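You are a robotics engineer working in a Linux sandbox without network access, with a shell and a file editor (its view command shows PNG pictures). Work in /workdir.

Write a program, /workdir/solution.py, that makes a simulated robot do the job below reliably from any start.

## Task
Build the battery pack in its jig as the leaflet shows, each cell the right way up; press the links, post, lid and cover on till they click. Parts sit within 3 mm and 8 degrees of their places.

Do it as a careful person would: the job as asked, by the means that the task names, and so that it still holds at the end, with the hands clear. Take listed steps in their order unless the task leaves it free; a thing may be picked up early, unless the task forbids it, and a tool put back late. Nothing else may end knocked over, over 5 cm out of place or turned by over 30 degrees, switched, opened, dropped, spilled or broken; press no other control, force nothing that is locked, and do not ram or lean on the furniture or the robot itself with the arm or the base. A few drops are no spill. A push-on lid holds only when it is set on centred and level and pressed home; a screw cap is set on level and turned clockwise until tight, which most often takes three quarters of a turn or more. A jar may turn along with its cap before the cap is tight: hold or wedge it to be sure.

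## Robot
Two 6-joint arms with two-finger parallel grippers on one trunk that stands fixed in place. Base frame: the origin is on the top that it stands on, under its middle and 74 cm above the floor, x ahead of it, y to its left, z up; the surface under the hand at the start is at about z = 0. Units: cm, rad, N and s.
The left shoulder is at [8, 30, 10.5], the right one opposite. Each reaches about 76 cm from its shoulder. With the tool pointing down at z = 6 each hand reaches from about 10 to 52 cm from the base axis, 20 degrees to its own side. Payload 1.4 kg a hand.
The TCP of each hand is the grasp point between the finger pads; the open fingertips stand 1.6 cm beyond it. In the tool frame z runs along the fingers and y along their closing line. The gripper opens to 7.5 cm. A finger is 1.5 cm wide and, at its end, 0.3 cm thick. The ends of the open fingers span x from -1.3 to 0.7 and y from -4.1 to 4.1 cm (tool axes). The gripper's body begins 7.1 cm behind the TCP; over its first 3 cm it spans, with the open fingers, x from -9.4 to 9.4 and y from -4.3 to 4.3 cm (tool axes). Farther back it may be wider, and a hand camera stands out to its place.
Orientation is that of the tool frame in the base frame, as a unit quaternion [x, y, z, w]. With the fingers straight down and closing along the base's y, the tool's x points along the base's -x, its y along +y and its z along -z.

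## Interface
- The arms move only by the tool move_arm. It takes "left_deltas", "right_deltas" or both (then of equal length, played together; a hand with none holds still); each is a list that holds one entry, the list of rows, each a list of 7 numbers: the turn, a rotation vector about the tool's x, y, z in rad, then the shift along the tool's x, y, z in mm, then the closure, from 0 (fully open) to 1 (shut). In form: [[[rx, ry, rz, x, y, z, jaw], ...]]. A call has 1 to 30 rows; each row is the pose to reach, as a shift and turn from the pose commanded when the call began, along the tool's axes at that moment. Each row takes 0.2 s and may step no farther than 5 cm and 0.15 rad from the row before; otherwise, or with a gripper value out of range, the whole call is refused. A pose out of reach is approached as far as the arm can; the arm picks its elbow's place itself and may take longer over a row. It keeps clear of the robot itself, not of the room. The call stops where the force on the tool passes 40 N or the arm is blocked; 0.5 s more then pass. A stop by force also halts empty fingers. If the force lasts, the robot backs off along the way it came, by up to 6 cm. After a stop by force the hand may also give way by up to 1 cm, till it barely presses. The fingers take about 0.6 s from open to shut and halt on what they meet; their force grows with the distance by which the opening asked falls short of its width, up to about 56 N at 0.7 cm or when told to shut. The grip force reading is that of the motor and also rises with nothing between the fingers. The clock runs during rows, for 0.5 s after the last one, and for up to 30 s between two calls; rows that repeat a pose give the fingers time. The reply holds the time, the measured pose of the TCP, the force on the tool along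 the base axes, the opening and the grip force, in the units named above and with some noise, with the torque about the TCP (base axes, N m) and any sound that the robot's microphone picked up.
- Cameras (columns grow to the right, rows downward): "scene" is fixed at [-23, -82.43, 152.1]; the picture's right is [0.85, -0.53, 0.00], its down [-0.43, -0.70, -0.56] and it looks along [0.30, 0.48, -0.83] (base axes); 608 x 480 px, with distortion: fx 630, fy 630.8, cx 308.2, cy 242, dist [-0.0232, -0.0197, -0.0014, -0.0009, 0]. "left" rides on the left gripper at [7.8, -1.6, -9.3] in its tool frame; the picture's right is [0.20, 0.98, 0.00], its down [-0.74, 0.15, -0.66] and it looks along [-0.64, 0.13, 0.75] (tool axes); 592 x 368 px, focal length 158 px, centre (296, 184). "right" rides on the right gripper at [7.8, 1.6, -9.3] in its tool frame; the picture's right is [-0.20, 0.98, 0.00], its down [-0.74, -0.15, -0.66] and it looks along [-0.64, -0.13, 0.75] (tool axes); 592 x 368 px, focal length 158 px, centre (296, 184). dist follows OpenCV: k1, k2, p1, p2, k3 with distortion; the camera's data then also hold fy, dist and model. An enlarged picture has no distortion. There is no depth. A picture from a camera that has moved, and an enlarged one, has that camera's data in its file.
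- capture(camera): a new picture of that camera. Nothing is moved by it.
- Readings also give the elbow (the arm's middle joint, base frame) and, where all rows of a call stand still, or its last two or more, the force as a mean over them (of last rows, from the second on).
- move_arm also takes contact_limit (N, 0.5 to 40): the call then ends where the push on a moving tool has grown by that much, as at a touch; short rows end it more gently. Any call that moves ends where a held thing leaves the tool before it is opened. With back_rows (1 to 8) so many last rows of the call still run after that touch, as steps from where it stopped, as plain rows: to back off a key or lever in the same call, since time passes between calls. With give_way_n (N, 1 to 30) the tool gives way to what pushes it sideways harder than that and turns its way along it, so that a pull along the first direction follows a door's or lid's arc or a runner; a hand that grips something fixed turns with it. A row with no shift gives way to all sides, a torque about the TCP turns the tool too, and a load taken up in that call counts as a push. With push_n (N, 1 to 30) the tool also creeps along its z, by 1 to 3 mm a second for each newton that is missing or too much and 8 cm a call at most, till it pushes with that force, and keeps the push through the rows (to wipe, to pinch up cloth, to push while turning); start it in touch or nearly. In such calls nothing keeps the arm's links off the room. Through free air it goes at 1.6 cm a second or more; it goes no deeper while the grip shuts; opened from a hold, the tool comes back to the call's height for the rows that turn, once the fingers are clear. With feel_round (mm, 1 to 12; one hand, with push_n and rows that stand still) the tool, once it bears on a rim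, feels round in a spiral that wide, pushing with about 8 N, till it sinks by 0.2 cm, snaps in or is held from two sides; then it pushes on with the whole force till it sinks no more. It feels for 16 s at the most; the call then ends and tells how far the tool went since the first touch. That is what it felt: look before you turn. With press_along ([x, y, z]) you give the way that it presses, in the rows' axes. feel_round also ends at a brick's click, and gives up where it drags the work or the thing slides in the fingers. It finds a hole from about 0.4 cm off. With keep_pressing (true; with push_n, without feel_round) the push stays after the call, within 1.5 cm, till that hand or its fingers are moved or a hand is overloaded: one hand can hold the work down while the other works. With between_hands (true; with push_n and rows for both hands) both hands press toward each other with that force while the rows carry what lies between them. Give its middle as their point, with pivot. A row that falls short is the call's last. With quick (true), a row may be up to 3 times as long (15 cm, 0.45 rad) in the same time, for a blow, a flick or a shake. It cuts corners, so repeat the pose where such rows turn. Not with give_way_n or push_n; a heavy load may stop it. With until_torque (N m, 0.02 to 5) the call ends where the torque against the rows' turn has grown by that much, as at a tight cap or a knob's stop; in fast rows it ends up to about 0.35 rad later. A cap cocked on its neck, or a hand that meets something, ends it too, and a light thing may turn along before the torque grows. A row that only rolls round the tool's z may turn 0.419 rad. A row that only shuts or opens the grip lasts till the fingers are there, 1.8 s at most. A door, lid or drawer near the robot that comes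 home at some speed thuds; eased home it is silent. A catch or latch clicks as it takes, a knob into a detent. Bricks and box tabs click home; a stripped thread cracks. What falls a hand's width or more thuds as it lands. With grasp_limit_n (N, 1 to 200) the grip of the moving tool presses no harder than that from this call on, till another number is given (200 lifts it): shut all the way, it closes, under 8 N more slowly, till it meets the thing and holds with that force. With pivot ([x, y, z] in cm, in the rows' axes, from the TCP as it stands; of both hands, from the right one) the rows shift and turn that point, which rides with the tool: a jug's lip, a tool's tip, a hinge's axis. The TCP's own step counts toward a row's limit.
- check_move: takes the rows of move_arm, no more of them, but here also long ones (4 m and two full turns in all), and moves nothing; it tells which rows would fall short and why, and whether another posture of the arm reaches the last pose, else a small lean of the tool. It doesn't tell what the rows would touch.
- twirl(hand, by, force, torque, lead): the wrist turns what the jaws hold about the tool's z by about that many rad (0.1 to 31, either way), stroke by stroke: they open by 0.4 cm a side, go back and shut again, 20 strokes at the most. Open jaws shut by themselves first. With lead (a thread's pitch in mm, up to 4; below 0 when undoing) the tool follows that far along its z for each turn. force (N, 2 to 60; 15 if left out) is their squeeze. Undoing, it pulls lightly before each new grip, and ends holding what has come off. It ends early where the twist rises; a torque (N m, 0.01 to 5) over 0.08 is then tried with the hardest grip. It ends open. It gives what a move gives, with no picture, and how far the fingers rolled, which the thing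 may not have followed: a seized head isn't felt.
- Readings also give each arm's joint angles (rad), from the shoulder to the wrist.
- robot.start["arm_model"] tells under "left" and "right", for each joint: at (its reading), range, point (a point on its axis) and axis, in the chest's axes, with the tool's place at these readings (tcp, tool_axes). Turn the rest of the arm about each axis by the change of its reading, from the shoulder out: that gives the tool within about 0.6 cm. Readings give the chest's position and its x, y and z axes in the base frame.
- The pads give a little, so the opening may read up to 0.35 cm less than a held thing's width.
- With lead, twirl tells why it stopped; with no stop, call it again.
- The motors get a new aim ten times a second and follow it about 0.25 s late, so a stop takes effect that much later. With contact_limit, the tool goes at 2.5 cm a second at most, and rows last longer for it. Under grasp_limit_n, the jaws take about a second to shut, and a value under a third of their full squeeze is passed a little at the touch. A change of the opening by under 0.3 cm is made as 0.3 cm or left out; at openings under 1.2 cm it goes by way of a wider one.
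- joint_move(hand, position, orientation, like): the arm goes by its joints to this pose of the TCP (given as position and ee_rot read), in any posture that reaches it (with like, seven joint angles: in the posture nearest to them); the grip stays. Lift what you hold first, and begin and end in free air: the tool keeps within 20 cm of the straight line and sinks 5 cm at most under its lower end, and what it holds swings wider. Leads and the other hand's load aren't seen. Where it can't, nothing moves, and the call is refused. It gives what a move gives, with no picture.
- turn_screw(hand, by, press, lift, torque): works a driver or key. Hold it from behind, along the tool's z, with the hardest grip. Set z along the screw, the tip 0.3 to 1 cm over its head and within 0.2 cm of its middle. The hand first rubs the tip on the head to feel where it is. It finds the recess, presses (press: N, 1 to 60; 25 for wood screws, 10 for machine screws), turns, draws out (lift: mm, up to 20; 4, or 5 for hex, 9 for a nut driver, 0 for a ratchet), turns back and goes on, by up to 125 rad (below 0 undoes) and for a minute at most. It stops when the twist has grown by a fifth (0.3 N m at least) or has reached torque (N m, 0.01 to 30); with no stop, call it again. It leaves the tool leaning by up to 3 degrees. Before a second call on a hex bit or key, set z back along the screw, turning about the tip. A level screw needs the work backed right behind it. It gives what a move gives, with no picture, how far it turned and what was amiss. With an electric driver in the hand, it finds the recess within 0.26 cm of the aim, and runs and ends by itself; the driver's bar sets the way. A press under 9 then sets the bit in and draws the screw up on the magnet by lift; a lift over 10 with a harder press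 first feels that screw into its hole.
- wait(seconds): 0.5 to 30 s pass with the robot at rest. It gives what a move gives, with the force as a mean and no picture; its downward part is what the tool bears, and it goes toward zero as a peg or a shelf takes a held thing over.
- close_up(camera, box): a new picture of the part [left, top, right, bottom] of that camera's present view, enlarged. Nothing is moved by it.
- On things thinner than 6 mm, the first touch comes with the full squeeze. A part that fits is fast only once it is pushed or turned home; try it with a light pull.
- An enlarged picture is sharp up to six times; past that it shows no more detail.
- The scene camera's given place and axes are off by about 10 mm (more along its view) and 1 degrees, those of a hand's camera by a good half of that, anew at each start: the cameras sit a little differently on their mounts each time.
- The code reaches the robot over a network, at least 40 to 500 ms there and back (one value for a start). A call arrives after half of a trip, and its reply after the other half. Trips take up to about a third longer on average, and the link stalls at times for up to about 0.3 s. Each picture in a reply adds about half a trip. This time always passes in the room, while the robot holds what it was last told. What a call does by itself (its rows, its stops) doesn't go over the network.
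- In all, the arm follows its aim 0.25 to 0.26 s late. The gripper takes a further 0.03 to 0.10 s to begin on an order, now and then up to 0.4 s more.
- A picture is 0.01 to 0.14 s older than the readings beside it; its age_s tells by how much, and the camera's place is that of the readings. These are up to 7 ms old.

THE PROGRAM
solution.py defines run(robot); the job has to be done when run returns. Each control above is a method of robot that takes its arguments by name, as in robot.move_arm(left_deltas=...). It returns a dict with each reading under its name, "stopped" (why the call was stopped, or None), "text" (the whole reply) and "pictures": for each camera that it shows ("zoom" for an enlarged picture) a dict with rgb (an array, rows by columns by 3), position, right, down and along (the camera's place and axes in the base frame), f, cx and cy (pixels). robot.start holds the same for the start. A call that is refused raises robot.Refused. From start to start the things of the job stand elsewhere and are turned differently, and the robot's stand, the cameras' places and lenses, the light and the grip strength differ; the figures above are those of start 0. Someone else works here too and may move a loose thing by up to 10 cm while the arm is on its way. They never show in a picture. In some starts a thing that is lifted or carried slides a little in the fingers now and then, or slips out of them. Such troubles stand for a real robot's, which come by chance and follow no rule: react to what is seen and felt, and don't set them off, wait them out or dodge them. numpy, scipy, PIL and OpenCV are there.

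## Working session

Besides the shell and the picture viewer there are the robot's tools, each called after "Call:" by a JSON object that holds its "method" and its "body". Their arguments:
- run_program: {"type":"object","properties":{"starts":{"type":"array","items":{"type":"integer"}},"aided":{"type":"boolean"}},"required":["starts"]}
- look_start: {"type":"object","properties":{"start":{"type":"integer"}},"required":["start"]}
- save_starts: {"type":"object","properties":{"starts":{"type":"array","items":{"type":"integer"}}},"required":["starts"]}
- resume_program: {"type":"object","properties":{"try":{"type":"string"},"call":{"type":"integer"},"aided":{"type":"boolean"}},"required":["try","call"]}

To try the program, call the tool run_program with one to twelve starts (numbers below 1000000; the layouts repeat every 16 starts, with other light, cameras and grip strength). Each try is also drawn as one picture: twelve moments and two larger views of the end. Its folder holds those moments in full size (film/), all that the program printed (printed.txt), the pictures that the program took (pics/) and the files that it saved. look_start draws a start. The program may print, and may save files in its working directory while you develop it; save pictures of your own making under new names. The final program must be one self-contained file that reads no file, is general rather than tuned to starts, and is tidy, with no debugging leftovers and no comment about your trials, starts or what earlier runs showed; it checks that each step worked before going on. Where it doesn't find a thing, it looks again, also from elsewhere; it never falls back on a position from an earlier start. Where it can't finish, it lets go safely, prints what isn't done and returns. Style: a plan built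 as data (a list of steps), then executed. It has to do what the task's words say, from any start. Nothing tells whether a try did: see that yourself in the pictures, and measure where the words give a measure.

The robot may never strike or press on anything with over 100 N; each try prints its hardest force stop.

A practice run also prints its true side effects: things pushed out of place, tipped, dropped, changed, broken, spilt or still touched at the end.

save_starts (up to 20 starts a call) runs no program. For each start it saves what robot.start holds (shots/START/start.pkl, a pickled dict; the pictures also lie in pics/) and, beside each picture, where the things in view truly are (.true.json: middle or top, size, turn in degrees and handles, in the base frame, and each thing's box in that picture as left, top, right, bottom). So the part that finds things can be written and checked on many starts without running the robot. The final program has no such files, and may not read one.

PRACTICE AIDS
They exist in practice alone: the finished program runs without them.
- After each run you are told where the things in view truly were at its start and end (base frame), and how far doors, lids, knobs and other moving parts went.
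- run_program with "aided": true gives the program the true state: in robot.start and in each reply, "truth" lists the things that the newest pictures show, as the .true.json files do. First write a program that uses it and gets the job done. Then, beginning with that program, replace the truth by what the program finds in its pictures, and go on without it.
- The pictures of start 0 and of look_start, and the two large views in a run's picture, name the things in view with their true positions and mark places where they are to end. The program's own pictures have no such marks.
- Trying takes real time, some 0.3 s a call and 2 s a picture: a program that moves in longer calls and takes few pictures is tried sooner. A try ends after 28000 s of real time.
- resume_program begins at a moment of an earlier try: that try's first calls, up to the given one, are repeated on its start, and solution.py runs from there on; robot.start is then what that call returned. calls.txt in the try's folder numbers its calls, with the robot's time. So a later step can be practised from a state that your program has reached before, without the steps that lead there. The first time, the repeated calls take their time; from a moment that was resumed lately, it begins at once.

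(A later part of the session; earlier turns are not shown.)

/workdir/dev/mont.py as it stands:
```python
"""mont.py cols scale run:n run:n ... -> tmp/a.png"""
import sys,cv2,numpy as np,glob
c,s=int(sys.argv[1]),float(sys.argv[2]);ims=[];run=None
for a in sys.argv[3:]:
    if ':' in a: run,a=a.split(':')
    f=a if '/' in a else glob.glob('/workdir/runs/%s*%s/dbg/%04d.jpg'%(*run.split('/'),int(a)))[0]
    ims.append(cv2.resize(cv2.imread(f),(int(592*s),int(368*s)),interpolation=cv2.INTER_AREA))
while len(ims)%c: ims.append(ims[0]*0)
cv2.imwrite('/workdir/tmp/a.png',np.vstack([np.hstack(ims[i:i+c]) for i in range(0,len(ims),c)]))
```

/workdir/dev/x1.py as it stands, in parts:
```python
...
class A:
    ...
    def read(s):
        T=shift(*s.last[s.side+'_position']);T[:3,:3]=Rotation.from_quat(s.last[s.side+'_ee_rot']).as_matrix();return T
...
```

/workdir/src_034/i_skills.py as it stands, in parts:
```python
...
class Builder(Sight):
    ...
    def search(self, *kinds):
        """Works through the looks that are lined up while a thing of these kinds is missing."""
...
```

View /workdir/runs/035_start97/film.png

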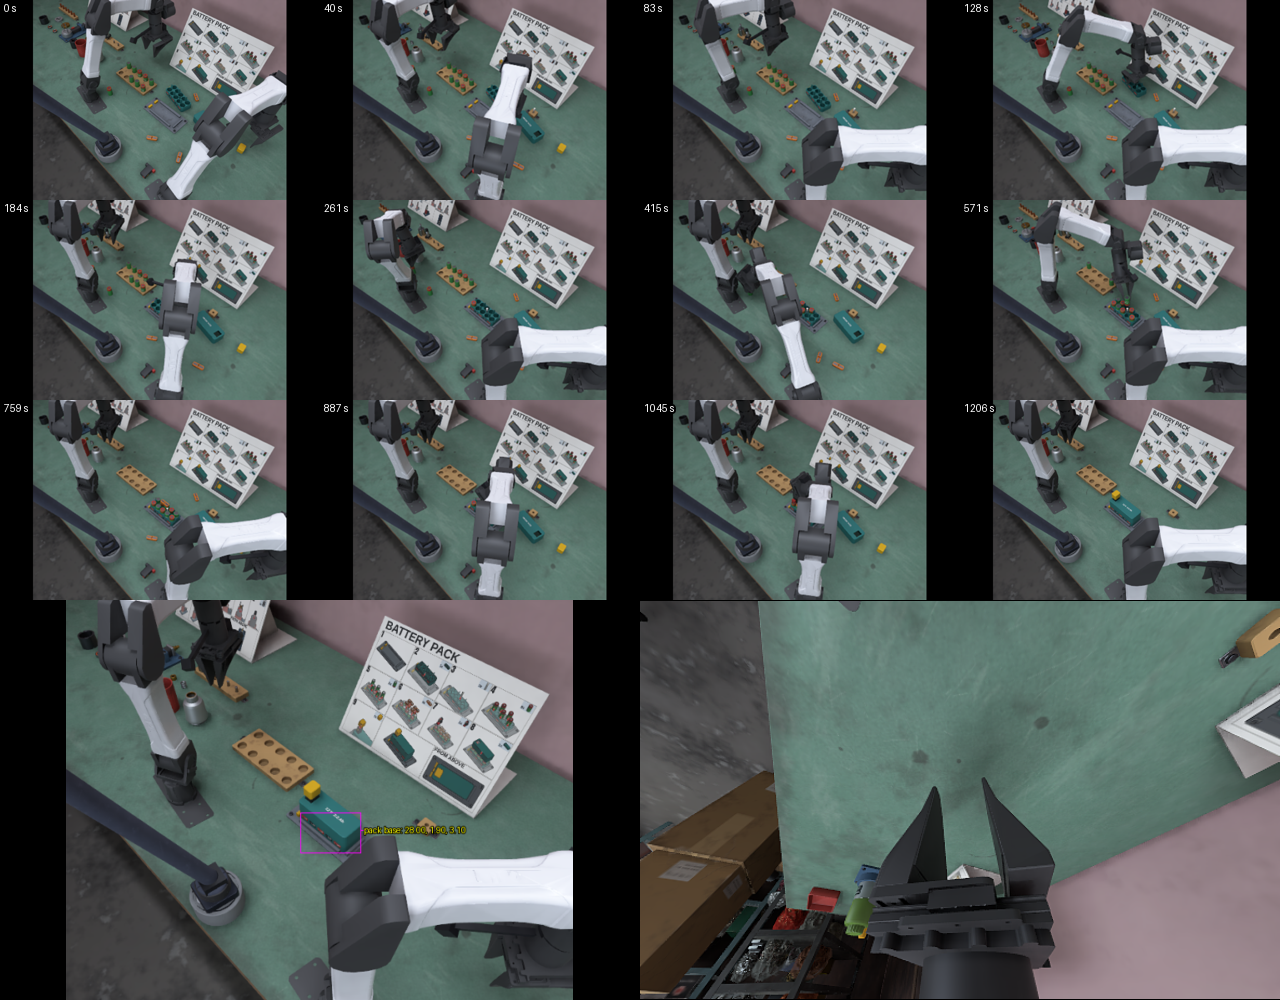

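```bash
cd /workdir && for s in 99 100 107; do echo "=== $s"; grep -n -B14 -A3 "TROUBLE in\|^RECOVER" runs/035_start$s/out.txt | cut -c1-190 | head -60; done
```

```text
=== 99
538-  M 187 l base e0.62 p0.05 -- (24.69 3.35 0.30 y-79.3 t0.2) step [ 0.07 -0.05 -0.13  0.36  0.52  0.37]
539-  M 188 l cell e0.98 p0.79 OK (26.99 -1.67 4.97 y100.8 t179.4) step [ 0.21  0.46 -0.04  0.14  0.86 -1.04]
540-INSPECT minus-up cell 5 cpu 0.9/110
541-ACCOMPLISH minus-up cell 5 ============================== cpu 4.3/110
542-NEXT_MOVE left link (18.99 -10.30 0.01 y-5.2 t0.0) w1.6 tool [ 18.9  -10.29   2.01] tilt 5  drop 0.00 final False cpu 0.1/110
543-  P l t673.2 n21 [ 18.63 -10.29   9.03] off [-2.67  0.08  0.16] w F [-2.  4. -0.] g2.80 
544-  P l t674.7 n1 [ 18.66 -10.23   8.96] off [0.52 0.44 6.57] c F [ 0. -0.  1.] g3.10 
545-  M 189 l sensor stand e0.91 p0.69 OK (42.18 -8.55 0.06 y101.1 t0.3) step [-0.06  0.1  -0.08 -0.93 -0.06  0.56]
546-VIEW missing  cpu 0.7/111
547-  M 190 l link e0.98 p0.89 OK (19.01 -10.30 0.14 y-5.4 t0.3) step [-0.27 -0.03 -0.17  0.24  0.03  1.25]
548-  P l t677.9 n2 [ 18.94 -10.11   4.84] off [-0.29  1.41 -1.75] w F [ 2. -6.  0.] g3.10 
549-  P l t680.4 n4 [ 18.86 -10.35   2.16] off [-1.04 -0.9   1.38] w F [-0.  2.  1.] g3.10 
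550-  P l t681.5 n1 [ 18.84 -10.27   1.97] off [ 1.6  -0.77  5.79] c F [-0. -1.  0.] g0.00 
551-  P l t682.8 n1 [ 18.86 -10.26   1.96] off [ 1.8  -0.67  5.7 ] c F [-0.  0.  2.] g3.10 
552:RECOVER 1
553-  P l t683.8 n1 [ 18.93 -10.24   1.99] off [0.68 0.21 0.3 ] c F [ 2. -2.  0.] g3.10 
554-  P l t684.8 n1 [ 19.26 -10.48   5.42] off [ 3.38 -2.39  4.29] w F [-2.  4. -2.] g3.10 
555-  P r t685.8 n1 [ 22.63 -39.43  16.95] off [ 0.41 -0.39  0.79] c F [ 0. -1.  1.] g2.80 
--
675-  M 214 r link e0.96 p0.81 OK (12.67 -19.14 0.04 y-169.8 t0.3) step [-0.3  -0.05  0.13 -0.94 -0.23  0.22]
676-  P r t859.8 n2 [ 12.69 -19.64   4.81] off [-0.23 -3.16 -1.93] w F [ 0. -1.  2.] g5.88 
677-TEXT t: 861.4 / left_position: [24.36, 41.54, 16.92] / left_ee_rot: [-0.273, 0.962, 0.001, 0.002] / left_ft_force: [0.6, -0.5, -0.1] / left_torque: [0.01, 0.03, -0.04] / left_finger_gap:
678-  P r t861.4 n4 [ 12.7  -19.25   2.77] off [-0.08  0.76  7.65] w F [-1. -1.  1.] g5.88 
679-TEXT t: 862.4 / left_position: [24.36, 41.54, 16.92] / left_ee_rot: [-0.273, 0.962, 0.001, 0.002] / left_ft_force: [0.1, 0.2, -0.6] / left_torque: [-0.01, -0.02, 0.0] / left_finger_gap: 
680-  P r t862.4 n1 [ 12.69 -19.26   2.77] off [-0.17  0.65  7.65] w F [1. 0. 1.] g5.88 
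681-TEXT t: 863.4 / left_position: [24.36, 41.54, 16.93] / left_ee_rot: [-0.273, 0.962, 0.001, 0.002] / left_ft_force: [-0.3, -0.1, 0.3] / left_torque: [0.02, 0.02, 0.03] / left_finger_gap: 
682-  P r t863.4 n1 [ 12.69 -19.26   2.76] off [-0.17  0.65  7.55] w F [ 1. -0.  0.] g5.88 
683-TEXT t: 864.5 / left_position: [24.36, 41.54, 16.93] / left_ee_rot: [-0.273, 0.962, 0.001, 0.002] / left_ft_force: [1.2, 0.5, 0.3] / left_torque: [-0.01, -0.01, 0.0] / left_finger_gap: 3
684-  P r t864.5 n1 [ 12.69 -19.26   2.76] off [-0.17  0.65  7.55] w F [1. 0. 1.] g5.88 
685-TEXT t: 865.5 / left_position: [24.36, 41.54, 16.93] / left_ee_rot: [-0.273, 0.962, 0.001, 0.002] / left_ft_force: [0.3, 0.6, 0.2] / left_torque: [-0.01, 0.03, 0.04] / left_finger_gap: 3
686-  P r t865.5 n1 [ 12.68 -19.26   2.75] off [-0.27  0.65  7.45] w F [ 1. -1.  1.] g5.88 
687-  P r t867.0 n1 [ 12.7  -19.25   2.71] off [ 0.38 -0.27 -4.94] c F [-0. -1.  1.] g0.00 
688-  P r t868.4 n1 [ 12.7  -19.27   2.73] off [ 0.37 -0.47 -4.74] c F [0. 1. 1.] g5.91 
689:RECOVER 2
690-  P l t869.5 n1 [19.6  42.92 16.89] off [-1.09 -0.06 -0.03] c F [ 1. -1.  1.] g3.10 
691-TEXT t: 870.5 / left_position: [24.4, 41.61, 16.9] / left_ee_rot: [-0.273, 0.962, 0.001, 0.003] / left_ft_force: [-0.2, 0.6, 0.8] / left_torque: [-0.05, 0.05, 0.04] / left_finger_gap: 3.
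692-  P r t870.5 n1 [ 12.69 -19.27   2.69] off [-0.08 -0.01 -0.4 ] c F [ 1. -2.  1.] g5.91 
--
888-  P l t1186.0 n2 [23.25  8.73  9.62] off [ 0.42  1.52 17.8 ] c F [-6.  2. 10.] g2.44 
889-  P l t1187.1 n2 [23.26  8.74  9.57] off [ 0.54  1.61 23.33] c F [-9.  3. 13.] g2.44 
890-  P l t1188.3 n2 [23.23  8.73  9.5 ] off [ 0.27  1.51 28.58] c F [-12.   3.  15.] g2.44 
891-  P l t1189.5 n2 [23.25  8.74  9.44] off [ 0.4   1.58 33.95] c F [-14.   5.  18.] g2.44 
892-  P l t1190.7 n2 [23.41  8.75  9.43] off [ 1.99  1.68 39.91] c F [-16.   4.  20.] g2.44 
893-  P l t1191.9 n2 [23.55  8.78  9.32] off [ 3.49  1.98 44.79] c F [-15.   6.  21.] g2.44  heard: snap
894-  P l t1194.3 n8 [23.45  8.79  9.61] off [-1.09  0.09  2.92] c F [-5. -1.  3.] g2.44 
895-  P l t1195.8 n1 [23.55  8.78  9.58] off [-0.02  0.03  2.6 ] c F [-1. -2.  1.] g3.14 
896-  P l t1197.6 n5 [23.58  8.96 12.59] off [0.28 1.82 0.11] w F [-0.  2. -2.] g3.14 
897-  P l t1198.6 n1 [23.57  8.85 15.71] off [-0.12 -1.14  1.11] w F [-1. -1. -1.] g3.14 
898-  M 266 l lid e0.99 p0.91 OK (24.71 3.34 2.77 y-79.7 t0.4) step [ 0.07 -0.07 -0.28  0.66  0.24  0.57]
899-  M 267 l cover e1.00 p0.89 OK (23.68 8.70 7.58 y-79.0 t0.1) step [-0.21 -0.48  0.52 -0.28 -0.07 -0.19]
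900-INSPECT contact cover cpu 0.5/176
901-ACCOMPLISH contact cover ============================== cpu 6.0/176
902:RECOVER 3
903-  P l t1201.0 n1 [23.57  8.85 15.66] off [-0.07 -0.79 -0.2 ] c F [ 0.  2. -1.] g3.14 
904-  P r t1202.0 n1 [ 22.6  -39.5   16.83] off [-0.72  0.67 -0.59] c F [-2.  1. -0.] g6.39 
905:RECOVER 4
906-  P l t1203.0 n1 [23.5   8.74 15.67] off [-0.75 -1.01  0.11] c F [-0. -2.  0.] g3.14 
907-  P r t1204.0 n1 [ 22.59 -39.48  16.83] off [-0.01  0.2   0.  ] c F [ 2. -2.  2.] g6.39 
908-  P l t1216.7 n52 [20.07 42.81 16.5 ] off [-0.16 -0.64 -3.9 ] c F [ 0. -0. -0.] g3.14 
=== 100
559-ACCOMPLISH minus-up cell 5 ============================== cpu 4.9/111
560-NEXT_MOVE right link (33.54 -42.66 0.00 y103.2 t0.1) w1.6 tool [ 33.54 -42.66   2.  ] tilt 0  drop 0.00 final False cpu 0.2/111
561-  P r t790.8 n1 [ 25.41 -41.27  17.62] off [ 1.97  0.83 -1.55] c F [-1.  0. -1.] g2.78 
562-  P l t800.0 n35 [22.84 40.85 17.21] off [2.7  1.16 0.36] c F [3. 0. 1.] g2.81 
563-  P r t803.8 n13 [ 33.65 -42.79   8.83] off [ 1.19 -1.32 -1.73] w F [-2. -0. -0.] g2.78 
564-  P r t805.4 n1 [ 33.63 -42.78   8.78] off [1.83 0.56 4.04] c F [ 1. -0.  1.] g3.10 
565-VIEW missing  cpu 0.4/112
566-  M 177 r link e0.99 p0.83 OK (33.47 -42.61 0.31 y103.2 t0.7) step [-0.47  0.4   0.04  0.6   0.54  3.08]
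567-  M 178 r link e0.99 p0.84 OK (33.47 -42.61 0.31 y103.2 t0.5) step [ -0.28   0.46 -32.89   1.21   5.94   3.12]
568-  P r t808.9 n1 [ 33.33 -42.64   4.73] off [-0.67 -0.57 -2.84] w F [ 1. -0.  1.] g3.10 
569-  P r t811.0 n4 [ 33.32 -42.3    1.84] off [-0.78  2.86 -1.74] w F [-3.  1.  1.] g3.10 
570-  P r t812.2 n1 [ 33.33 -42.52   1.96] off [-0.72  0.67 -0.55] w F [-1.  2. -1.] g3.10 
571-  P r t813.5 n1 [ 33.33 -42.62   1.96] off [0.25 1.27 0.87] c F [-1.  1. -0.] g0.00 
572-  P r t814.9 n1 [ 33.46 -42.72   2.17] off [1.56 0.3  2.97] c F [0. 2. 0.] g3.10 
573:RECOVER 1
574-  P l t816.0 n1 [22.78 40.83 17.19] off [-0.58 -0.01 -0.22] c F [-2. -1. -2.] g2.81 
575-  P r t817.2 n1 [ 33.49 -42.68   2.16] off [ 0.29  0.41 -0.1 ] c F [-1.  0. -1.] g3.10 
576-  P r t818.4 n1 [ 33.63 -42.69   5.47] off [ 1.42 -0.14  3.11] w F [-2.  1. -2.] g3.10 
--
824-  P l t1182.8 n2 [26.85 -2.62  9.92] off [-0.14  0.27  6.7 ] c F [ 1. -3.  5.] g3.05 
825-  P l t1184.1 n2 [26.86 -2.6   9.87] off [-0.04  0.48 12.13] c F [ 2. -2.  8.] g3.05 
826-  P l t1185.5 n2 [26.87 -2.6   9.82] off [ 0.06  0.48 17.62] c F [0. 1. 8.] g3.05 
827-  P l t1186.8 n2 [26.82 -2.61  9.78] off [-0.41  0.38 23.25] c F [-0. -2. 11.] g3.05 
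828-  P l t1188.1 n2 [26.82 -2.65  9.71] off [-0.38 -0.01 28.53] c F [ 1. -1. 14.] g3.05 
829-  P l t1189.5 n2 [26.77 -2.61  9.59] off [-0.96  0.38 33.32] c F [ 0. -0. 16.] g3.05  heard: snap
830-  P l t1191.6 n6 [26.77 -2.55  9.79] off [0.06 0.58 2.02] c F [-1.  1. -0.] g3.05 
831-  P l t1193.2 n1 [26.81 -2.65  9.77] off [ 0.47 -0.41  1.8 ] c F [ 0. -2.  1.] g3.74 
832-  P l t1195.2 n5 [26.9  -2.44 12.58] off [ 0.85  2.11 -1.85] w F [-2.  3. -2.] g3.74 
833-  P l t1196.3 n1 [27.09 -2.36 15.59] off [ 1.93  0.83 -2.28] w F [-4.  5. -4.] g3.74 
834-  M 235 l lid e0.84 p0.74 OK (27.92 -8.17 2.67 y-79.5 t0.2) step [-0.01  0.2   0.1  -0.45  0.39 -0.52]
835-  M 236 l cover e1.00 p0.91 OK (26.90 -2.89 7.58 y-79.5 t0.3) step [ 0.02  0.23  0.06 -0.31 -0.11  0.18]
836-INSPECT contact cover cpu 0.7/148
837-ACCOMPLISH contact cover ============================== cpu 5.4/148
838:RECOVER 2
839-  P l t1199.3 n1 [27.   -2.42 15.77] off [-0.77 -0.42  1.39] c F [0. 0. 0.] g3.74 
840-  P r t1200.5 n1 [ 25.45 -41.49  17.37] off [ 0.2  -0.51  1.4 ] c F [-0.  0. -0.] g6.38 
841:RECOVER 3
842-  P l t1201.8 n1 [26.92 -2.39 15.76] off [-0.78  0.29 -0.1 ] c F [-2.  1. -1.] g3.74 
843-  P r t1203.0 n1 [ 25.38 -41.51  17.37] off [-0.69 -0.22 -0.  ] c F [-2.  2. -2.] g6.38 
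844-  P l t1210.4 n30 [22.72 40.7  17.26] off [-3.34 -1.9   1.95] w F [3. 0. 2.] g3.74 
=== 107
156-INSPECT heat sensor into its hole cpu 0.8/39
157-ACCOMPLISH heat sensor into its hole ============================== cpu 4.4/39
158-NEXT_MOVE left cell (14.60 18.66 -0.00 y6.5 t0.1) w2.2 tool [14.5  18.65  4.69] tilt 6  drop 0.00 final False cpu 0.7/40
159-  P l t155.6 n1 [23.97 40.73 17.32] off [ 1.4   0.23 -0.4 ] c F [ 2.  1. -1.] g3.74 
160-  P r t161.1 n22 [ 24.99 -42.96  17.45] off [-1.38 -0.02  2.77] w F [ 3. -0.  1.] g1.36 
161-  P l t164.6 n12 [14.52 18.67 11.94] off [0.23 0.19 2.49] w F [2. 0. 1.] g3.74 
162-  M 90 l cell e0.89 p0.78 OK (14.49 18.42 0.16 y6.5 t0.3) step [ 0.07  0.28  0.02 -1.34 -2.23  1.61]
163-  M 91 l cell e0.80 p0.81 OK (16.70 30.26 0.04 y-3.1 t0.2) step [-0.07  0.11  0.01 -0.31 -2.31  0.42]
164-VIEW missing  cpu 1.9/43
165-  M 92 l cell e0.88 p0.79 OK (14.55 18.48 0.06 y6.5 t0.2) step [ 0.04  0.07 -0.   -0.19 -0.07  0.53]
166-  P l t169.4 n2 [14.55 18.35  7.6 ] off [ 0.77 -1.26 -1.06] w F [2. 0. 2.] g3.74 
167-  P l t171.4 n5 [14.46 18.39  5.  ] off [-0.09 -0.84  2.99] w F [-0. -1.  0.] g3.74 
168-  P l t172.6 n1 [14.43 18.38  4.95] off [-0.06 -0.74  0.67] c F [ 0. -1.  0.] g0.00 
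169-  P l t173.7 n1 [14.42 18.38  4.95] off [-0.16 -0.74  0.67] c F [ 1. -1.  0.] g3.70 
170:RECOVER 1
171-  P l t174.7 n1 [14.43 18.37  4.95] off [ 0.1 -0.1 -0. ] c F [-0.  1.  0.] g3.70 
172-  P l t175.7 n1 [14.52 18.48  8.02] off [0.91 1.09 0.65] w F [-0. -2. -2.] g3.70 
173-  P r t176.6 n1 [ 24.94 -42.94  17.44] off [-0.4   0.09 -0.12] c F [-1. -0. -0.] g1.36 
--
790-  P r t1013.3 n1 [27.33  5.46 10.06] off [ 1.12 -0.8   7.78] c F [2. 0. 4.] g3.04 
791-  P r t1014.5 n2 [27.32  5.47 10.02] off [ 1.01 -0.71 13.41] c F [1. 2. 8.] g3.04 
792-  P r t1015.6 n2 [27.26  5.51  9.94] off [ 0.38 -0.25 18.57] c F [ 2.  1. 10.] g3.04 
793-  P r t1016.8 n2 [27.3   5.49  9.9 ] off [ 0.78 -0.47 24.23] c F [ 1. -0. 12.] g3.04 
794-  P r t1017.9 n2 [27.32  5.48  9.88] off [ 0.97 -0.6  30.02] c F [ 1. -0. 13.] g3.04 
795-  P r t1019.1 n2 [27.25  5.45  9.78] off [ 0.26 -0.83 35.05] c F [ 0. -0. 15.] g3.04  heard: snap
796-  P r t1021.0 n6 [27.26  5.44  9.95] off [ 0.1  -0.1   1.64] c F [0. 0. 0.] g3.04 
797-  P r t1022.1 n1 [27.27  5.44  9.95] off [ 0.2  -0.1   1.64] c F [ 1.  0. -0.] g3.76 
798-  P r t1023.9 n5 [27.34  5.33 12.72] off [ 0.74 -1.17 -2.26] w F [-2. -3. -1.] g3.76 
799-  P r t1024.8 n1 [27.36  5.25 15.94] off [ 0.22 -0.79  0.98] w F [-4. -5. -4.] g3.76 
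800-  M 228 r lid e0.88 p0.91 OK (28.31 0.44 2.82 y-80.4 t0.2) step [ 0.01 -0.01 -0.22  1.2   1.7   0.04]
801-  M 229 r cover e0.98 p0.96 OK (27.24 5.79 7.76 y-80.3 t0.2) step [-0.22  0.27 -0.04  0.62  0.15  1.02]
802-INSPECT contact cover cpu 0.6/148
803-ACCOMPLISH contact cover ============================== cpu 3.7/148
804:RECOVER 2
805-  P l t1027.2 n1 [24.   40.45 17.14] off [-1.59 -0.7  -0.93] c F [-1. -1. -1.] g2.81 
806-  P r t1028.1 n1 [27.02  5.42 15.97] off [-1.75  0.8   0.28] c F [-2. -2. -2.] g3.76 
807:RECOVER 3
808-  P l t1029.2 n1 [24.01 40.45 17.14] off [0.1 0.  0. ] c F [-2. -1. -0.] g2.81 
809-  P r t1030.2 n1 [26.99  5.43 16.06] off [-0.31  0.01  0.9 ] c F [ 1. -0.  0.] g3.76 
810-  P r t1039.0 n35 [ 25.22 -43.03  17.14] off [ 3.37 -0.48 -0.46] c F [ 1. -1.  1.] g3.76 
```

```bash
cd /workdir && for s in 97 113 98; do echo "=== $s"; grep -n -B7 -A4 "^RECOVER" runs/035_start$s/out.txt | cut -c1-190 | head -40; done
```

```text
=== 97
802-  P r t1022.3 n1 [20.08 -5.74  1.97] off [2.44 0.87 3.19] c F [-0. -0.  0.] g2.52 
803-  P r t1024.1 n5 [20.14 -5.78  5.09] off [ 0.55 -0.39  1.22] w F [ 0. -0. -2.] g2.52 
804-  M 295 r post e0.86 p0.98 OK (18.24 -2.34 4.13 y-61.5 t90.1) step [-0.94 -0.06 -1.25 -0.2  -0.35 -1.18]
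805-NEXT_MOVE right post (18.24 -2.34 4.12 y-61.4 t90.1) w2.6 tool [26.75  6.34  8.8 ] tilt 60 (26.55 7.30 4.87 y-76.8 t0.1) drop 0.00 final True cpu 0.0/216
806-  P r t1037.2 n50 [26.71  6.31 10.4 ] off [ 1.56 -0.07  5.84] c F [ 1. -1.  1.] g2.52 
807-  M 296 r base e0.43 p-1.00 -- (27.82 2.10 0.27 y-76.8 t0.2) step [ 0.12  0.01  0.04 -0.5   0.51 -0.07]
808-  M 297 r jig e0.26 p0.79 -- (27.80 2.17 -0.04 y-76.7 t0.1) step [ 0.08  0.11  0.08 -0.6   0.33  0.49]
809:RECOVER 1
810-  P l t1039.9 n1 [21.01 42.07 17.15] off [-1.47 -0.5  -0.3 ] c F [-2. -0. -1.] g2.22 
811-  P r t1040.9 n1 [26.82  6.31 10.44] off [ 1.   -0.03  0.31] c F [1. 1. 1.] g2.52 
812-NEXT_MOVE right post (26.56 7.23 6.51 y-77.1 t1.0) w2.6 tool [26.75  6.34  8.8 ] tilt 60 (26.55 7.30 4.87 y-76.8 t0.1) drop 0.00 final True cpu 0.0/218
813-  P r t1042.6 n3 [26.64  6.38 10.67] off [-1.17  0.42  1.4 ] w F [1. 0. 2.] g2.52 
--
909-  P r t1188.5 n1 [26.79  7.02 11.1 ] off [0.34 0.82 0.19] c F [2. 3. 2.] g3.75 
910-  P r t1190.4 n5 [26.89  7.01 14.22] off [ 1.01 -0.06  1.17] w F [-2. -4. -3.] g3.75 
911-  P r t1191.3 n1 [26.93  7.   15.81] off [ 0.37 -0.12  0.95] w F [-3. -3. -2.] g3.75 
912-  M 319 r lid e0.83 p0.83 OK (27.83 2.03 2.66 y-77.3 t0.2) step [-0.08 -0.09 -0.49  1.1   0.32 -0.41]
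913-  M 320 r cover e1.00 p0.93 OK (26.62 7.32 7.77 y-76.8 t0.2) step [0.16 0.16 0.23 0.81 0.34 2.38]
914-INSPECT contact cover cpu 0.5/230
915-ACCOMPLISH contact cover ============================== cpu 4.1/230
916:RECOVER 2
917-  P l t1193.8 n1 [21.12 42.09 17.15] off [ 1.3   0.19 -0.07] c F [ 0. -1. -1.] g2.22 
918-  P r t1194.7 n1 [26.69  7.14 16.04] off [-1.17  0.36  1.97] c F [-0. -0. -1.] g3.75 
919:RECOVER 3
920-  P l t1195.8 n1 [21.15 42.06 17.14] off [ 0.34 -0.3  -0.1 ] c F [-0. -1. -1.] g2.22 
921-  P r t1196.8 n1 [26.62  7.14 16.15] off [-0.72  0.07  1.1 ] c F [-2. -3. -3.] g3.75 
922-  P r t1205.8 n36 [ 27.87 -41.35  17.21] off [2.51 0.47 0.21] c F [1. 0. 1.] g3.75 
923-END real 1899 cpu 231
=== 113
768-  P r t1111.9 n1 [ 15.74 -13.48   2.09] off [1.27 0.93 2.  ] c F [-1. -0.  0.] g2.51 
769-  P r t1113.8 n5 [ 15.87 -13.46   5.12] off [1.31 0.2  0.25] w F [-0.  0. -1.] g2.51 
770-  M 247 r post e0.87 p0.98 OK (12.48 -11.51 3.98 y-30.1 t89.3) step [-0.34  0.45 -0.02 -0.37 -0.15 -0.33]
771-NEXT_MOVE right post (12.49 -11.51 3.98 y-30.1 t89.3) w2.6 tool [26.54  6.44  8.79] tilt 59 (26.29 7.49 4.87 y-76.5 t0.1) drop 0.00 final True cpu 0.0/201
772-  P r t1125.7 n46 [26.44  6.54 10.44] off [0.8  1.36 6.42] c F [1. 0. 2.] g2.51 
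773-  M 248 r base e0.48 p-1.00 -- (27.55 2.23 0.29 y-76.5 t0.1) step [ 0.    0.01 -0.02 -0.01 -0.03  0.07]
774-  M 249 r jig e0.25 p0.86 -- (27.56 2.24 -0.06 y-76.2 t0.1) step [ 0.01  0.    0.05 -0.02  0.01 -0.06]
775:RECOVER 1
776-  P l t1128.8 n1 [20.29 42.46 17.29] off [-2.04 -0.03  0.37] c F [-1. -0. -0.] g2.21 
777-  P r t1129.8 n1 [26.47  6.4  10.26] off [ 0.34 -1.29 -1.69] c F [-2.  0. -2.] g2.51 
778-NEXT_MOVE right post (26.16 7.40 6.33 y-76.7 t1.4) w2.6 tool [26.54  6.44  8.79] tilt 59 (26.29 7.49 4.87 y-76.5 t0.1) drop 0.00 final True cpu 0.0/202
779-  P r t1131.7 n4 [26.54  6.46 10.55] off [0.02 0.25 0.29] w F [1. 0. 3.] g2.51 
780-  M 250 r base e0.30 p-0.50 -- (27.68 2.25 0.31 y-76.6 t0.1) step [ 0.11  0.03 -0.13  0.13  1.25  0.25]
781-  M 251 r jig e0.26 p0.77 -- (27.63 2.28 -0.03 y-76.3 t0.1) step [ 0.1   0.05 -0.   -0.25  0.74  0.24]
782:RECOVER 2
783-  P l t1134.6 n1 [20.25 42.53 17.3 ] off [-0.38  0.62  0.03] c F [0. 0. 0.] g2.21 
784-  P r t1135.7 n1 [26.58  6.4  10.48] off [ 0.36 -0.59 -0.69] c F [2. 2. 1.] g2.51 
785-NEXT_MOVE right post (26.34 7.47 6.57 y-76.3 t0.2) w2.6 tool [26.54  6.44  8.79] tilt 59 (26.29 7.49 4.87 y-76.5 t0.1) drop 0.00 final True cpu 8.8/212
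786-  P r t1146.2 n3 [26.41  6.5  10.48] off [-1.33  0.67 -0.44] w F [2. 0. 1.] g2.51 
--
894-  P r t1321.4 n1 [26.31  7.29  9.87] off [ 0.51 -0.34  1.61] c F [-1. -1. -1.] g3.75 
895-  P r t1323.3 n5 [26.5   7.32 12.76] off [ 1.87  0.35 -1.15] w F [-2. -1. -1.] g3.75 
896-  P r t1324.4 n1 [26.49  7.3  15.86] off [-0.04 -0.26  0.7 ] w F [-4. -6. -3.] g3.75 
897-  M 272 r lid e0.77 p0.90 OK (27.62 2.16 2.71 y-76.6 t0.4) step [-0.11 -0.09 -0.25  1.46  0.35 -0.36]
898-  M 273 r cover e1.00 p0.97 OK (26.29 7.48 7.65 y-76.3 t0.2) step [ 0.11  0.03  0.11  0.61 -0.17  0.86]
899-INSPECT contact cover cpu 0.7/225
900-ACCOMPLISH contact cover ============================== cpu 4.2/225
901:RECOVER 3
902-  P l t1327.2 n1 [20.22 42.56 17.29] off [-0.23  0.3  -0.1 ] c F [ 0. -0. -0.] g2.21 
903-  P r t1328.2 n1 [26.35  7.43 16.11] off [-0.35  0.3   2.01] c F [-2. -3. -1.] g3.75 
904:RECOVER 4
905-  P l t1329.2 n1 [20.18 42.59 17.29] off [-0.34  0.3  -0.  ] c F [ 0.  1. -0.] g2.21 
906-  P r t1330.3 n1 [26.35  7.48 16.25] off [0.03 0.53 1.39] c F [-3. -6. -4.] g3.75 
907-  P r t1339.5 n36 [ 27.88 -41.29  17.04] off [ 1.13  0.23 -0.33] c F [ 2. -1.  3.] g3.75 
908-END real 2006 cpu 225
=== 98
254-  P r t299.5 n6 [17.07  3.13  2.72] off [ 0.65 -0.29 -1.37] w F [0. 0. 2.] g7.15 
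255-  P r t301.1 n1 [17.05  3.16  2.72] off [0.46 2.58 5.1 ] c F [1. 1. 2.] g5.53 
256-  P r t302.7 n5 [16.91  2.88  5.4 ] off [-1.38 -2.86 -3.11] w F [-0.  1. -3.] g5.53 
257-  M 175 r base e0.77 p0.62 OK (16.84 2.93 2.59 y150.1 t0.8) step [ 0.33 -0.   -0.25  0.5   0.07 -0.05]
258-NEXT_MOVE right base (16.84 2.93 2.59 y150.1 t0.8) w5.6 tool [ 29.93 -11.65   3.19] tilt 1 (29.91 -11.75 0.33 y-87.2 t0.4) drop 0.00 final True cpu 0.0/100
259-  P r t315.5 n48 [ 29.9  -11.41   4.77] off [1.21 3.14 2.56] c F [1. 1. 1.] g5.53 
260-  M 176 r jig e0.35 p0.84 -- (30.20 -11.58 -0.08 y-87.2 t0.2) step [ 0.25  0.07 -0.05 -1.61  3.06 -0.12]
261:RECOVER 1
262-  P l t317.3 n1 [31.58 38.55 17.15] off [-0.82 -0.22 -0.31] c F [-2. -1. -1.] g0.00 
263-  P r t318.2 n1 [ 29.91 -11.4    4.79] off [-0.2  -0.08 -0.09] c F [-0. -1. -1.] g5.53 
264-  P r t319.0 n1 [ 29.94 -11.46   7.79] off [ 0.32 -0.57 -0.04] w F [-1.  0. -3.] g5.53 
265-NEXT_MOVE right base (29.93 -11.52 4.93 y-86.8 t0.5) w5.6 tool [ 29.93 -11.65   3.19] tilt 1 (29.91 -11.75 0.33 y-87.2 t0.4) drop 0.00 final True cpu 0.0/101
--
1016-  P l t1322.2 n1 [29.53 -5.96  9.81] off [0.02 0.36 1.7 ] c F [-1.  2. -1.] g3.75 
1017-  P l t1323.8 n5 [29.67 -6.02 12.78] off [ 1.38 -0.59 -0.26] w F [-2.  3. -1.] g3.75 
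1018-  P l t1324.7 n1 [29.69 -5.96 15.94] off [0.2  0.59 2.03] w F [-4.  3. -3.] g3.75 
1019-  M 329 l lid e0.82 p0.53 OK (30.05 -11.65 2.76 y-87.4 t0.1) step [ 0.06  0.16 -0.05 -0.06  0.97 -0.17]
1020-  M 330 l cover e1.00 p0.94 OK (29.69 -6.21 7.66 y-87.2 t0.3) step [-0.03  0.41  0.26 -0.41 -0.25  0.47]
1021-INSPECT contact cover cpu 0.6/216
1022-ACCOMPLISH contact cover ============================== cpu 4.9/217
1023:RECOVER 2
1024-  P l t1326.7 n1 [29.57 -5.96 16.02] off [-0.8   0.07  0.59] c F [-0.  1. -0.] g3.75 
1025-  P r t1327.6 n1 [ 23.05 -44.67  17.16] off [ 0.76 -0.39  0.57] c F [-2. -0.  0.] g6.40 
1026:RECOVER 3
1027-  P l t1328.5 n1 [29.53 -5.99 16.02] off [-0.44 -0.35 -0.01] c F [-0. -0. -0.] g3.75 
1028-  P r t1329.3 n1 [ 23.06 -44.68  17.08] off [ 0.1  -0.   -0.83] c F [-2.  1. -0.] g6.40 
1029-  P l t1336.3 n30 [31.59 38.38 16.98] off [-3.18 -1.06 -0.52] w F [2. 0. 2.] g3.75 
1030-END real 2136 cpu 217
```

```bash
cd /workdir && sed -n 813,830p runs/035_start97/out.txt | cut -c1-170; echo; sed -n 786,812p runs/035_start113/out.txt | cut -c1-170; python3 dev/mont.py 2 1.0 035/97:296 297 298 035/113:248 250 252
```

```text
  P r t1042.6 n3 [26.64  6.38 10.67] off [-1.17  0.42  1.4 ] w F [1. 0. 2.] g2.52 
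  M 298 r base e0.53 p-1.00 -- (27.84 2.05 0.29 y-76.9 t0.1) step [ 0.06  0.01 -0.06  0.05  0.59  0.1 ]
  M 299 r post e0.80 p0.97 OK (26.35 7.40 6.76 y-75.8 t1.4) step [-0.04  1.22  0.88 -0.56 -0.23  0.26]
  P r t1045.2 n1 [26.79  6.4  10.1 ] off [0.27 0.28 0.74] w F [-1. -1.  0.] g2.52 
  P r t1046.8 n4 [26.76  6.51  9.55] off [0.04 1.34 2.5 ] w F [1. 0. 2.] g2.52 
  P r t1048.0 n2 [26.75  6.54  9.07] off [-0.14  1.65  0.73] w F [-1. -0.  2.] g2.52 
EASE post 0.27 in
  P r t1049.0 n1 [26.75  6.6   9.03] off [-0.1   2.3   8.32] c F [-0. -1.  5.] g2.52 
  P r t1050.2 n2 [26.73  6.58  8.99] off [-0.3   2.11 13.95] c F [-1. -2.  6.] g2.52 
  P r t1051.4 n2 [26.75  6.56  8.93] off [-0.1   1.84 19.38] c F [-1. -5.  7.] g2.50 
  P r t1052.5 n2 [26.79  6.52  8.87] off [ 0.3   1.51 24.71] c F [-1. -8. 10.] g2.50 
  P r t1053.7 n2 [26.81  6.5   8.82] off [ 0.5   1.27 30.25] c F [ 0. -9. 13.] g2.50 
  P r t1054.9 n2 [26.81  6.47  8.8 ] off [ 0.5   0.99 36.06] c F [ -2. -11.  12.] g2.50 
  P r t1056.1 n2 [26.78  6.53  8.66] off [ 0.25  1.59 40.68] c F [ -2. -14.  16.] g2.52  heard: snap
  P r t1058.3 n7 [26.83  6.46  8.87] off [ 0.42 -0.69  2.12] c F [-1. -0.  1.] g2.50 
  P r t1059.5 n1 [26.84  6.46  8.86] off [ 0.52 -0.68  2.02] c F [-1. -1.  1.] g3.21 
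  P r t1061.3 n5 [27.03  6.43 11.87] off [ 1.91 -0.29  0.07] w F [-0.  1. -2.] g3.21 
  P r t1062.5 n1 [27.17  6.42 15.16] off [ 1.47 -0.1   3.59] w F [3. 3. 0.] g3.21 

  P r t1146.2 n3 [26.41  6.5  10.48] off [-1.33  0.67 -0.44] w F [2. 0. 1.] g2.51 
  M 252 r base e0.69 p-0.14 -- (27.59 2.22 0.28 y-76.5 t0.1) step [ 0.02 -0.01 -0.05  0.14  0.34 -0.06]
  M 253 r post e0.82 p0.95 OK (26.13 7.56 6.58 y-76.7 t0.3) step [ 0.01  0.48 -0.24 -0.06 -0.12  0.19]
  P r t1149.0 n1 [26.56  6.36  9.8 ] off [ 0.06 -1.01 -2.14] w F [-2. -2. -1.] g2.51 
  P r t1150.1 n1 [26.56  6.51  9.95] off [ 0.02  0.48 -0.57] w F [-2. -3. -1.] g2.51 
  P r t1151.8 n4 [26.58  6.67  9.51] off [0.23 2.03 3.57] w F [0. 0. 1.] g2.51 
  P r t1153.0 n2 [26.7   6.62  9.41] off [1.49 1.51 4.32] w F [1. 1. 2.] g2.51 
  P r t1157.8 n19 [26.67  6.62  9.39] off [1.19 1.55 4.11] c F [ 0.  1. -0.] g2.51 
EASE post 0.61 STUCK
  P r t1158.8 n1 [26.4   6.46 10.1 ] off [-1.58 -0.06  2.02] w F [-1. -0. -3.] g2.51 
  P r t1159.9 n1 [26.58  6.52  9.77] off [ 0.25  0.51 -1.21] w F [-3. -3. -2.] g2.51 
  P r t1161.1 n2 [26.72  6.62  9.46] off [1.7  1.53 4.83] w F [-1.  1.  1.] g2.51 
  P r t1162.3 n2 [26.59  6.66  9.29] off [0.37 1.9  3.11] w F [-0.  1.  1.] g2.51 
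  P r t1167.0 n19 [26.64  6.57  9.26] off [0.83 1.05 2.81] c F [-2. -1. -0.] g2.51 
EASE post 0.48 STUCK
  P r t1168.1 n1 [26.88  6.48  9.77] off [1.59 0.14 0.05] w F [ 1.  1. -1.] g2.51 
  P r t1169.2 n1 [26.64  6.46 10.09] off [-0.87 -0.02  3.23] w F [ 1.  1. -0.] g2.51 
  P r t1170.2 n1 [26.87  6.39  9.8 ] off [ 1.48 -0.78  0.35] w F [-3. -2. -0.] g2.51 
  P r t1171.2 n1 [26.64  6.51  9.78] off [-0.84  0.43  0.13] w F [1. 0. 2.] g2.51 
  P r t1172.6 n2 [26.66  6.64  9.28] off [-0.61  1.76  2.95] w F [-0. -1.  2.] g2.51 
  P r t1173.7 n1 [26.63  6.58  9.16] off [-0.94  1.12  1.74] w F [2. 1. 2.] g2.51 
EASE post 0.37 in
  P r t1174.7 n1 [26.58  6.69  9.05] off [0.25 2.24 8.72] c F [1. 0. 2.] g2.51 
  P r t1175.9 n2 [26.53  6.73  9.02] off [-0.29  2.66 14.42] c F [-0. -4.  5.] g2.51 
  P r t1177.2 n2 [26.53  6.72  8.98] off [-0.2   2.59 19.95] c F [-1. -5.  8.] g2.51 
  P r t1178.4 n2 [26.58  6.69  8.93] off [ 0.23  2.26 25.47] c F [-0. -6. 10.] g2.51 
  P r t1179.8 n2 [26.6   6.7   8.87] off [ 0.4   2.32 30.9 ] c F [ 0. -9. 13.] g2.51 
```

View /workdir/tmp/a.png

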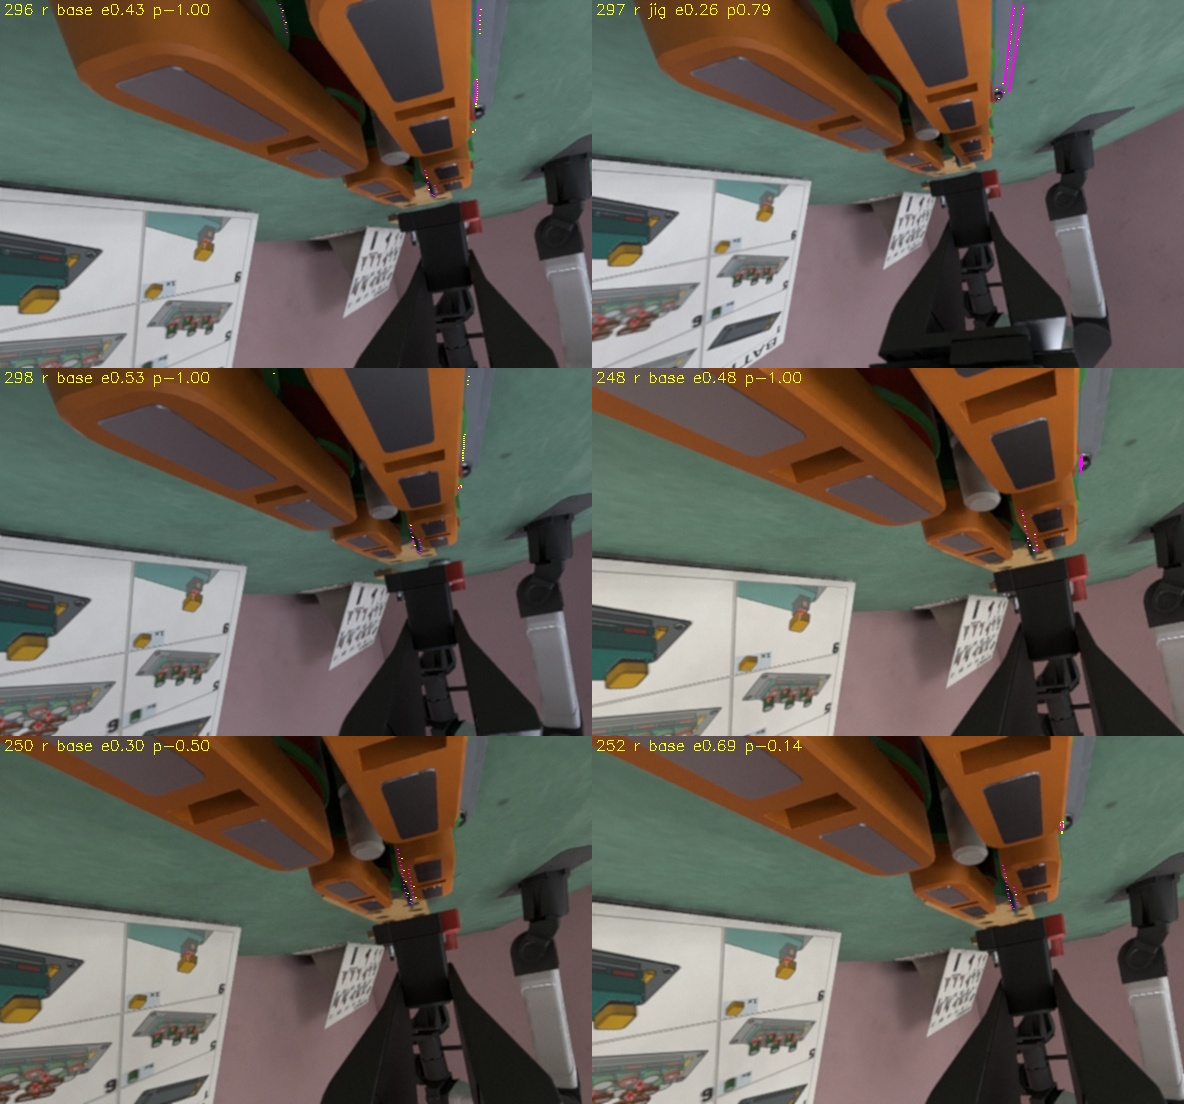

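```bash
cd /workdir && python3 - <<'E'
import glob,re
for d in sorted(glob.glob('runs/03[345]_*')):
    L=open(d+'/out.txt').read().split('\n')
    a=[i for i,l in enumerate(L) if l.startswith('ACCOMPLISH link 4')][0]; b=[i for i,l in enumerate(L) if l.startswith('ACCOMPLISH terminal')][0]
    out=[];on=False
    for l in L[a:b]:
        if l.startswith('NEXT_MOVE') and 'final True' in l: on=True; out.append('T'+re.search(r'tilt (\d+)',l)[1]+l.split()[1][0])
        if on and re.match(r'  M \d+ . (base|jig)',l): out.append(' '.join(l.split()[3:6]))
        if l.startswith('RELERR'): out.append(re.search(r'base (\[.*?\])',l)[1].replace('  ',' '))
        if l.startswith('EASE'): out.append(l.split()[-1])
    print(d[5:],' | '.join(out))
E
```

```text
033_start64 T59r | base e0.79 p0.47 | [-1.5 -1.1 0.3] | in | base e0.00 p1.00 | jig e0.00 p0.00
033_start65 T63r | base e0.63 p0.88 | T51r | base e0.58 p0.67 | [-1.1 -1.8 0.3] | in | base e0.71 p-0.54
033_start66 T58r | base e0.79 p0.60 | in | base e0.00 p-0.06 | jig e0.00 p0.00
033_start67 T60r | base e0.63 p0.39 | in | base e0.47 p-0.57 | jig e0.00 p0.00
033_start68 T59r | base e0.62 p0.60 | [-1.8 0.8 0.9] | in | base e0.00 p0.00 | jig e0.00 p0.00
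033_start71 T59r | base e0.53 p-0.71 | [-1.8 2.6 0.3] | in | base e0.00 p0.00 | jig e0.00 p0.00
033_start72 T1r | base e0.81 p0.46 | in | base e0.68 p0.31
033_start73 T0r | base e0.79 p0.35 | in | base e0.73 p0.27
033_start74 T59r | base e0.65 p-0.51 | [-3.5 1. -0.1] | STUCK | in | base e0.00 p0.00 | jig e0.00 p0.00
033_start75 T59r | base e0.64 p-0.46 | STUCK | in | base e0.00 p0.00 | jig e0.00 p0.00
033_start77 T0r | base e0.83 p0.35 | in | base e0.75 p0.23
033_start78 T60r | base e0.67 p-0.66 | in | base e0.76 p-0.10
034_start80 T59r | base e0.96 p0.04 | STUCK | in | base e0.00 p0.00 | jig e0.00 p0.00
034_start81 T59r | base e0.89 p0.40 | in | base e0.00 p0.00 | jig e0.00 p0.00
034_start83 T58r | base e0.60 p-1.00 | in | base e0.63 p-1.00
034_start84 T54r | base e0.58 p0.81 | in | base e0.34 p-0.06 | jig e0.50 p0.90
034_start85 T60r | base e0.79 p0.25 | in | base e0.78 p-0.39
034_start86 T59r | base e0.85 p0.96 | in | base e0.00 p-0.38 | jig e0.00 p0.00
034_start87 T59r | base e1.00 p-0.49 | in | base e0.00 p0.97 | jig e0.00 p0.00
034_start88 T0r | base e0.81 p0.14 | in | base e0.78 p0.10
034_start89 T0r | base e0.62 p-0.20 | in | base e0.64 p-0.22
034_start92 T9r | base e0.72 p0.69 | in | base e0.65 p0.63
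034_start93 T1r | base e0.80 p0.28 | in | base e0.78 p0.20
034_start95 T60r | base e0.79 p0.58 | [-1. -2.  0.8] | in | base e0.59 p-1.00
035_start100 T59r | base e0.82 p-0.25 | [-2. -1.1 0.7] | in | base e0.00 p1.00 | jig e0.00 p0.00
035_start102 T59r | base e0.83 p-0.83 | in | base e0.00 p1.00 | jig e0.00 p0.00
035_start103 T59r | base e0.70 p-0.46 | [-1.3 2.9 -0.5] | in | base e0.00 p0.00 | jig e0.00 p0.00
035_start106 T60r | base e0.71 p-1.00 | STUCK | in | base e0.00 p-0.47 | jig e0.00 p0.00
035_start107 T58r | base e0.70 p0.86 | in | base e0.00 p0.00 | jig e0.00 p0.00
035_start110 T59r | base e0.64 p0.94 | in | base e0.00 p0.68 | jig e0.00 p0.00
035_start113 T59r | base e0.48 p-1.00 | jig e0.25 p0.86 | T59r | base e0.30 p-0.50 | jig e0.26 p0.77 | T59r | base e0.69 p-0.14 | STUCK | STUCK | in | base e0.00 p1.00 | jig e0.00 p0.00
035_start119 T60r | base e0.84 p0.31 | [-3.2 2.3 -1. ] | STUCK | in | base e0.80 p-0.47
035_start96 T59r | base e0.93 p0.84 | STUCK | in | base e0.00 p-1.00 | jig e0.00 p0.00
035_start97 T60r | base e0.43 p-1.00 | jig e0.26 p0.79 | T60r | base e0.53 p-1.00 | in | base e0.00 p-0.07 | jig e0.00 p1.00
035_start98 T60r | base e0.68 p0.63 | in | base e0.00 p0.85 | jig e0.00 p0.00
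035_start99 T60r | base e0.79 p0.85 | STUCK | in | base e0.25 p-1.00 | jig e0.00 p0.00
```

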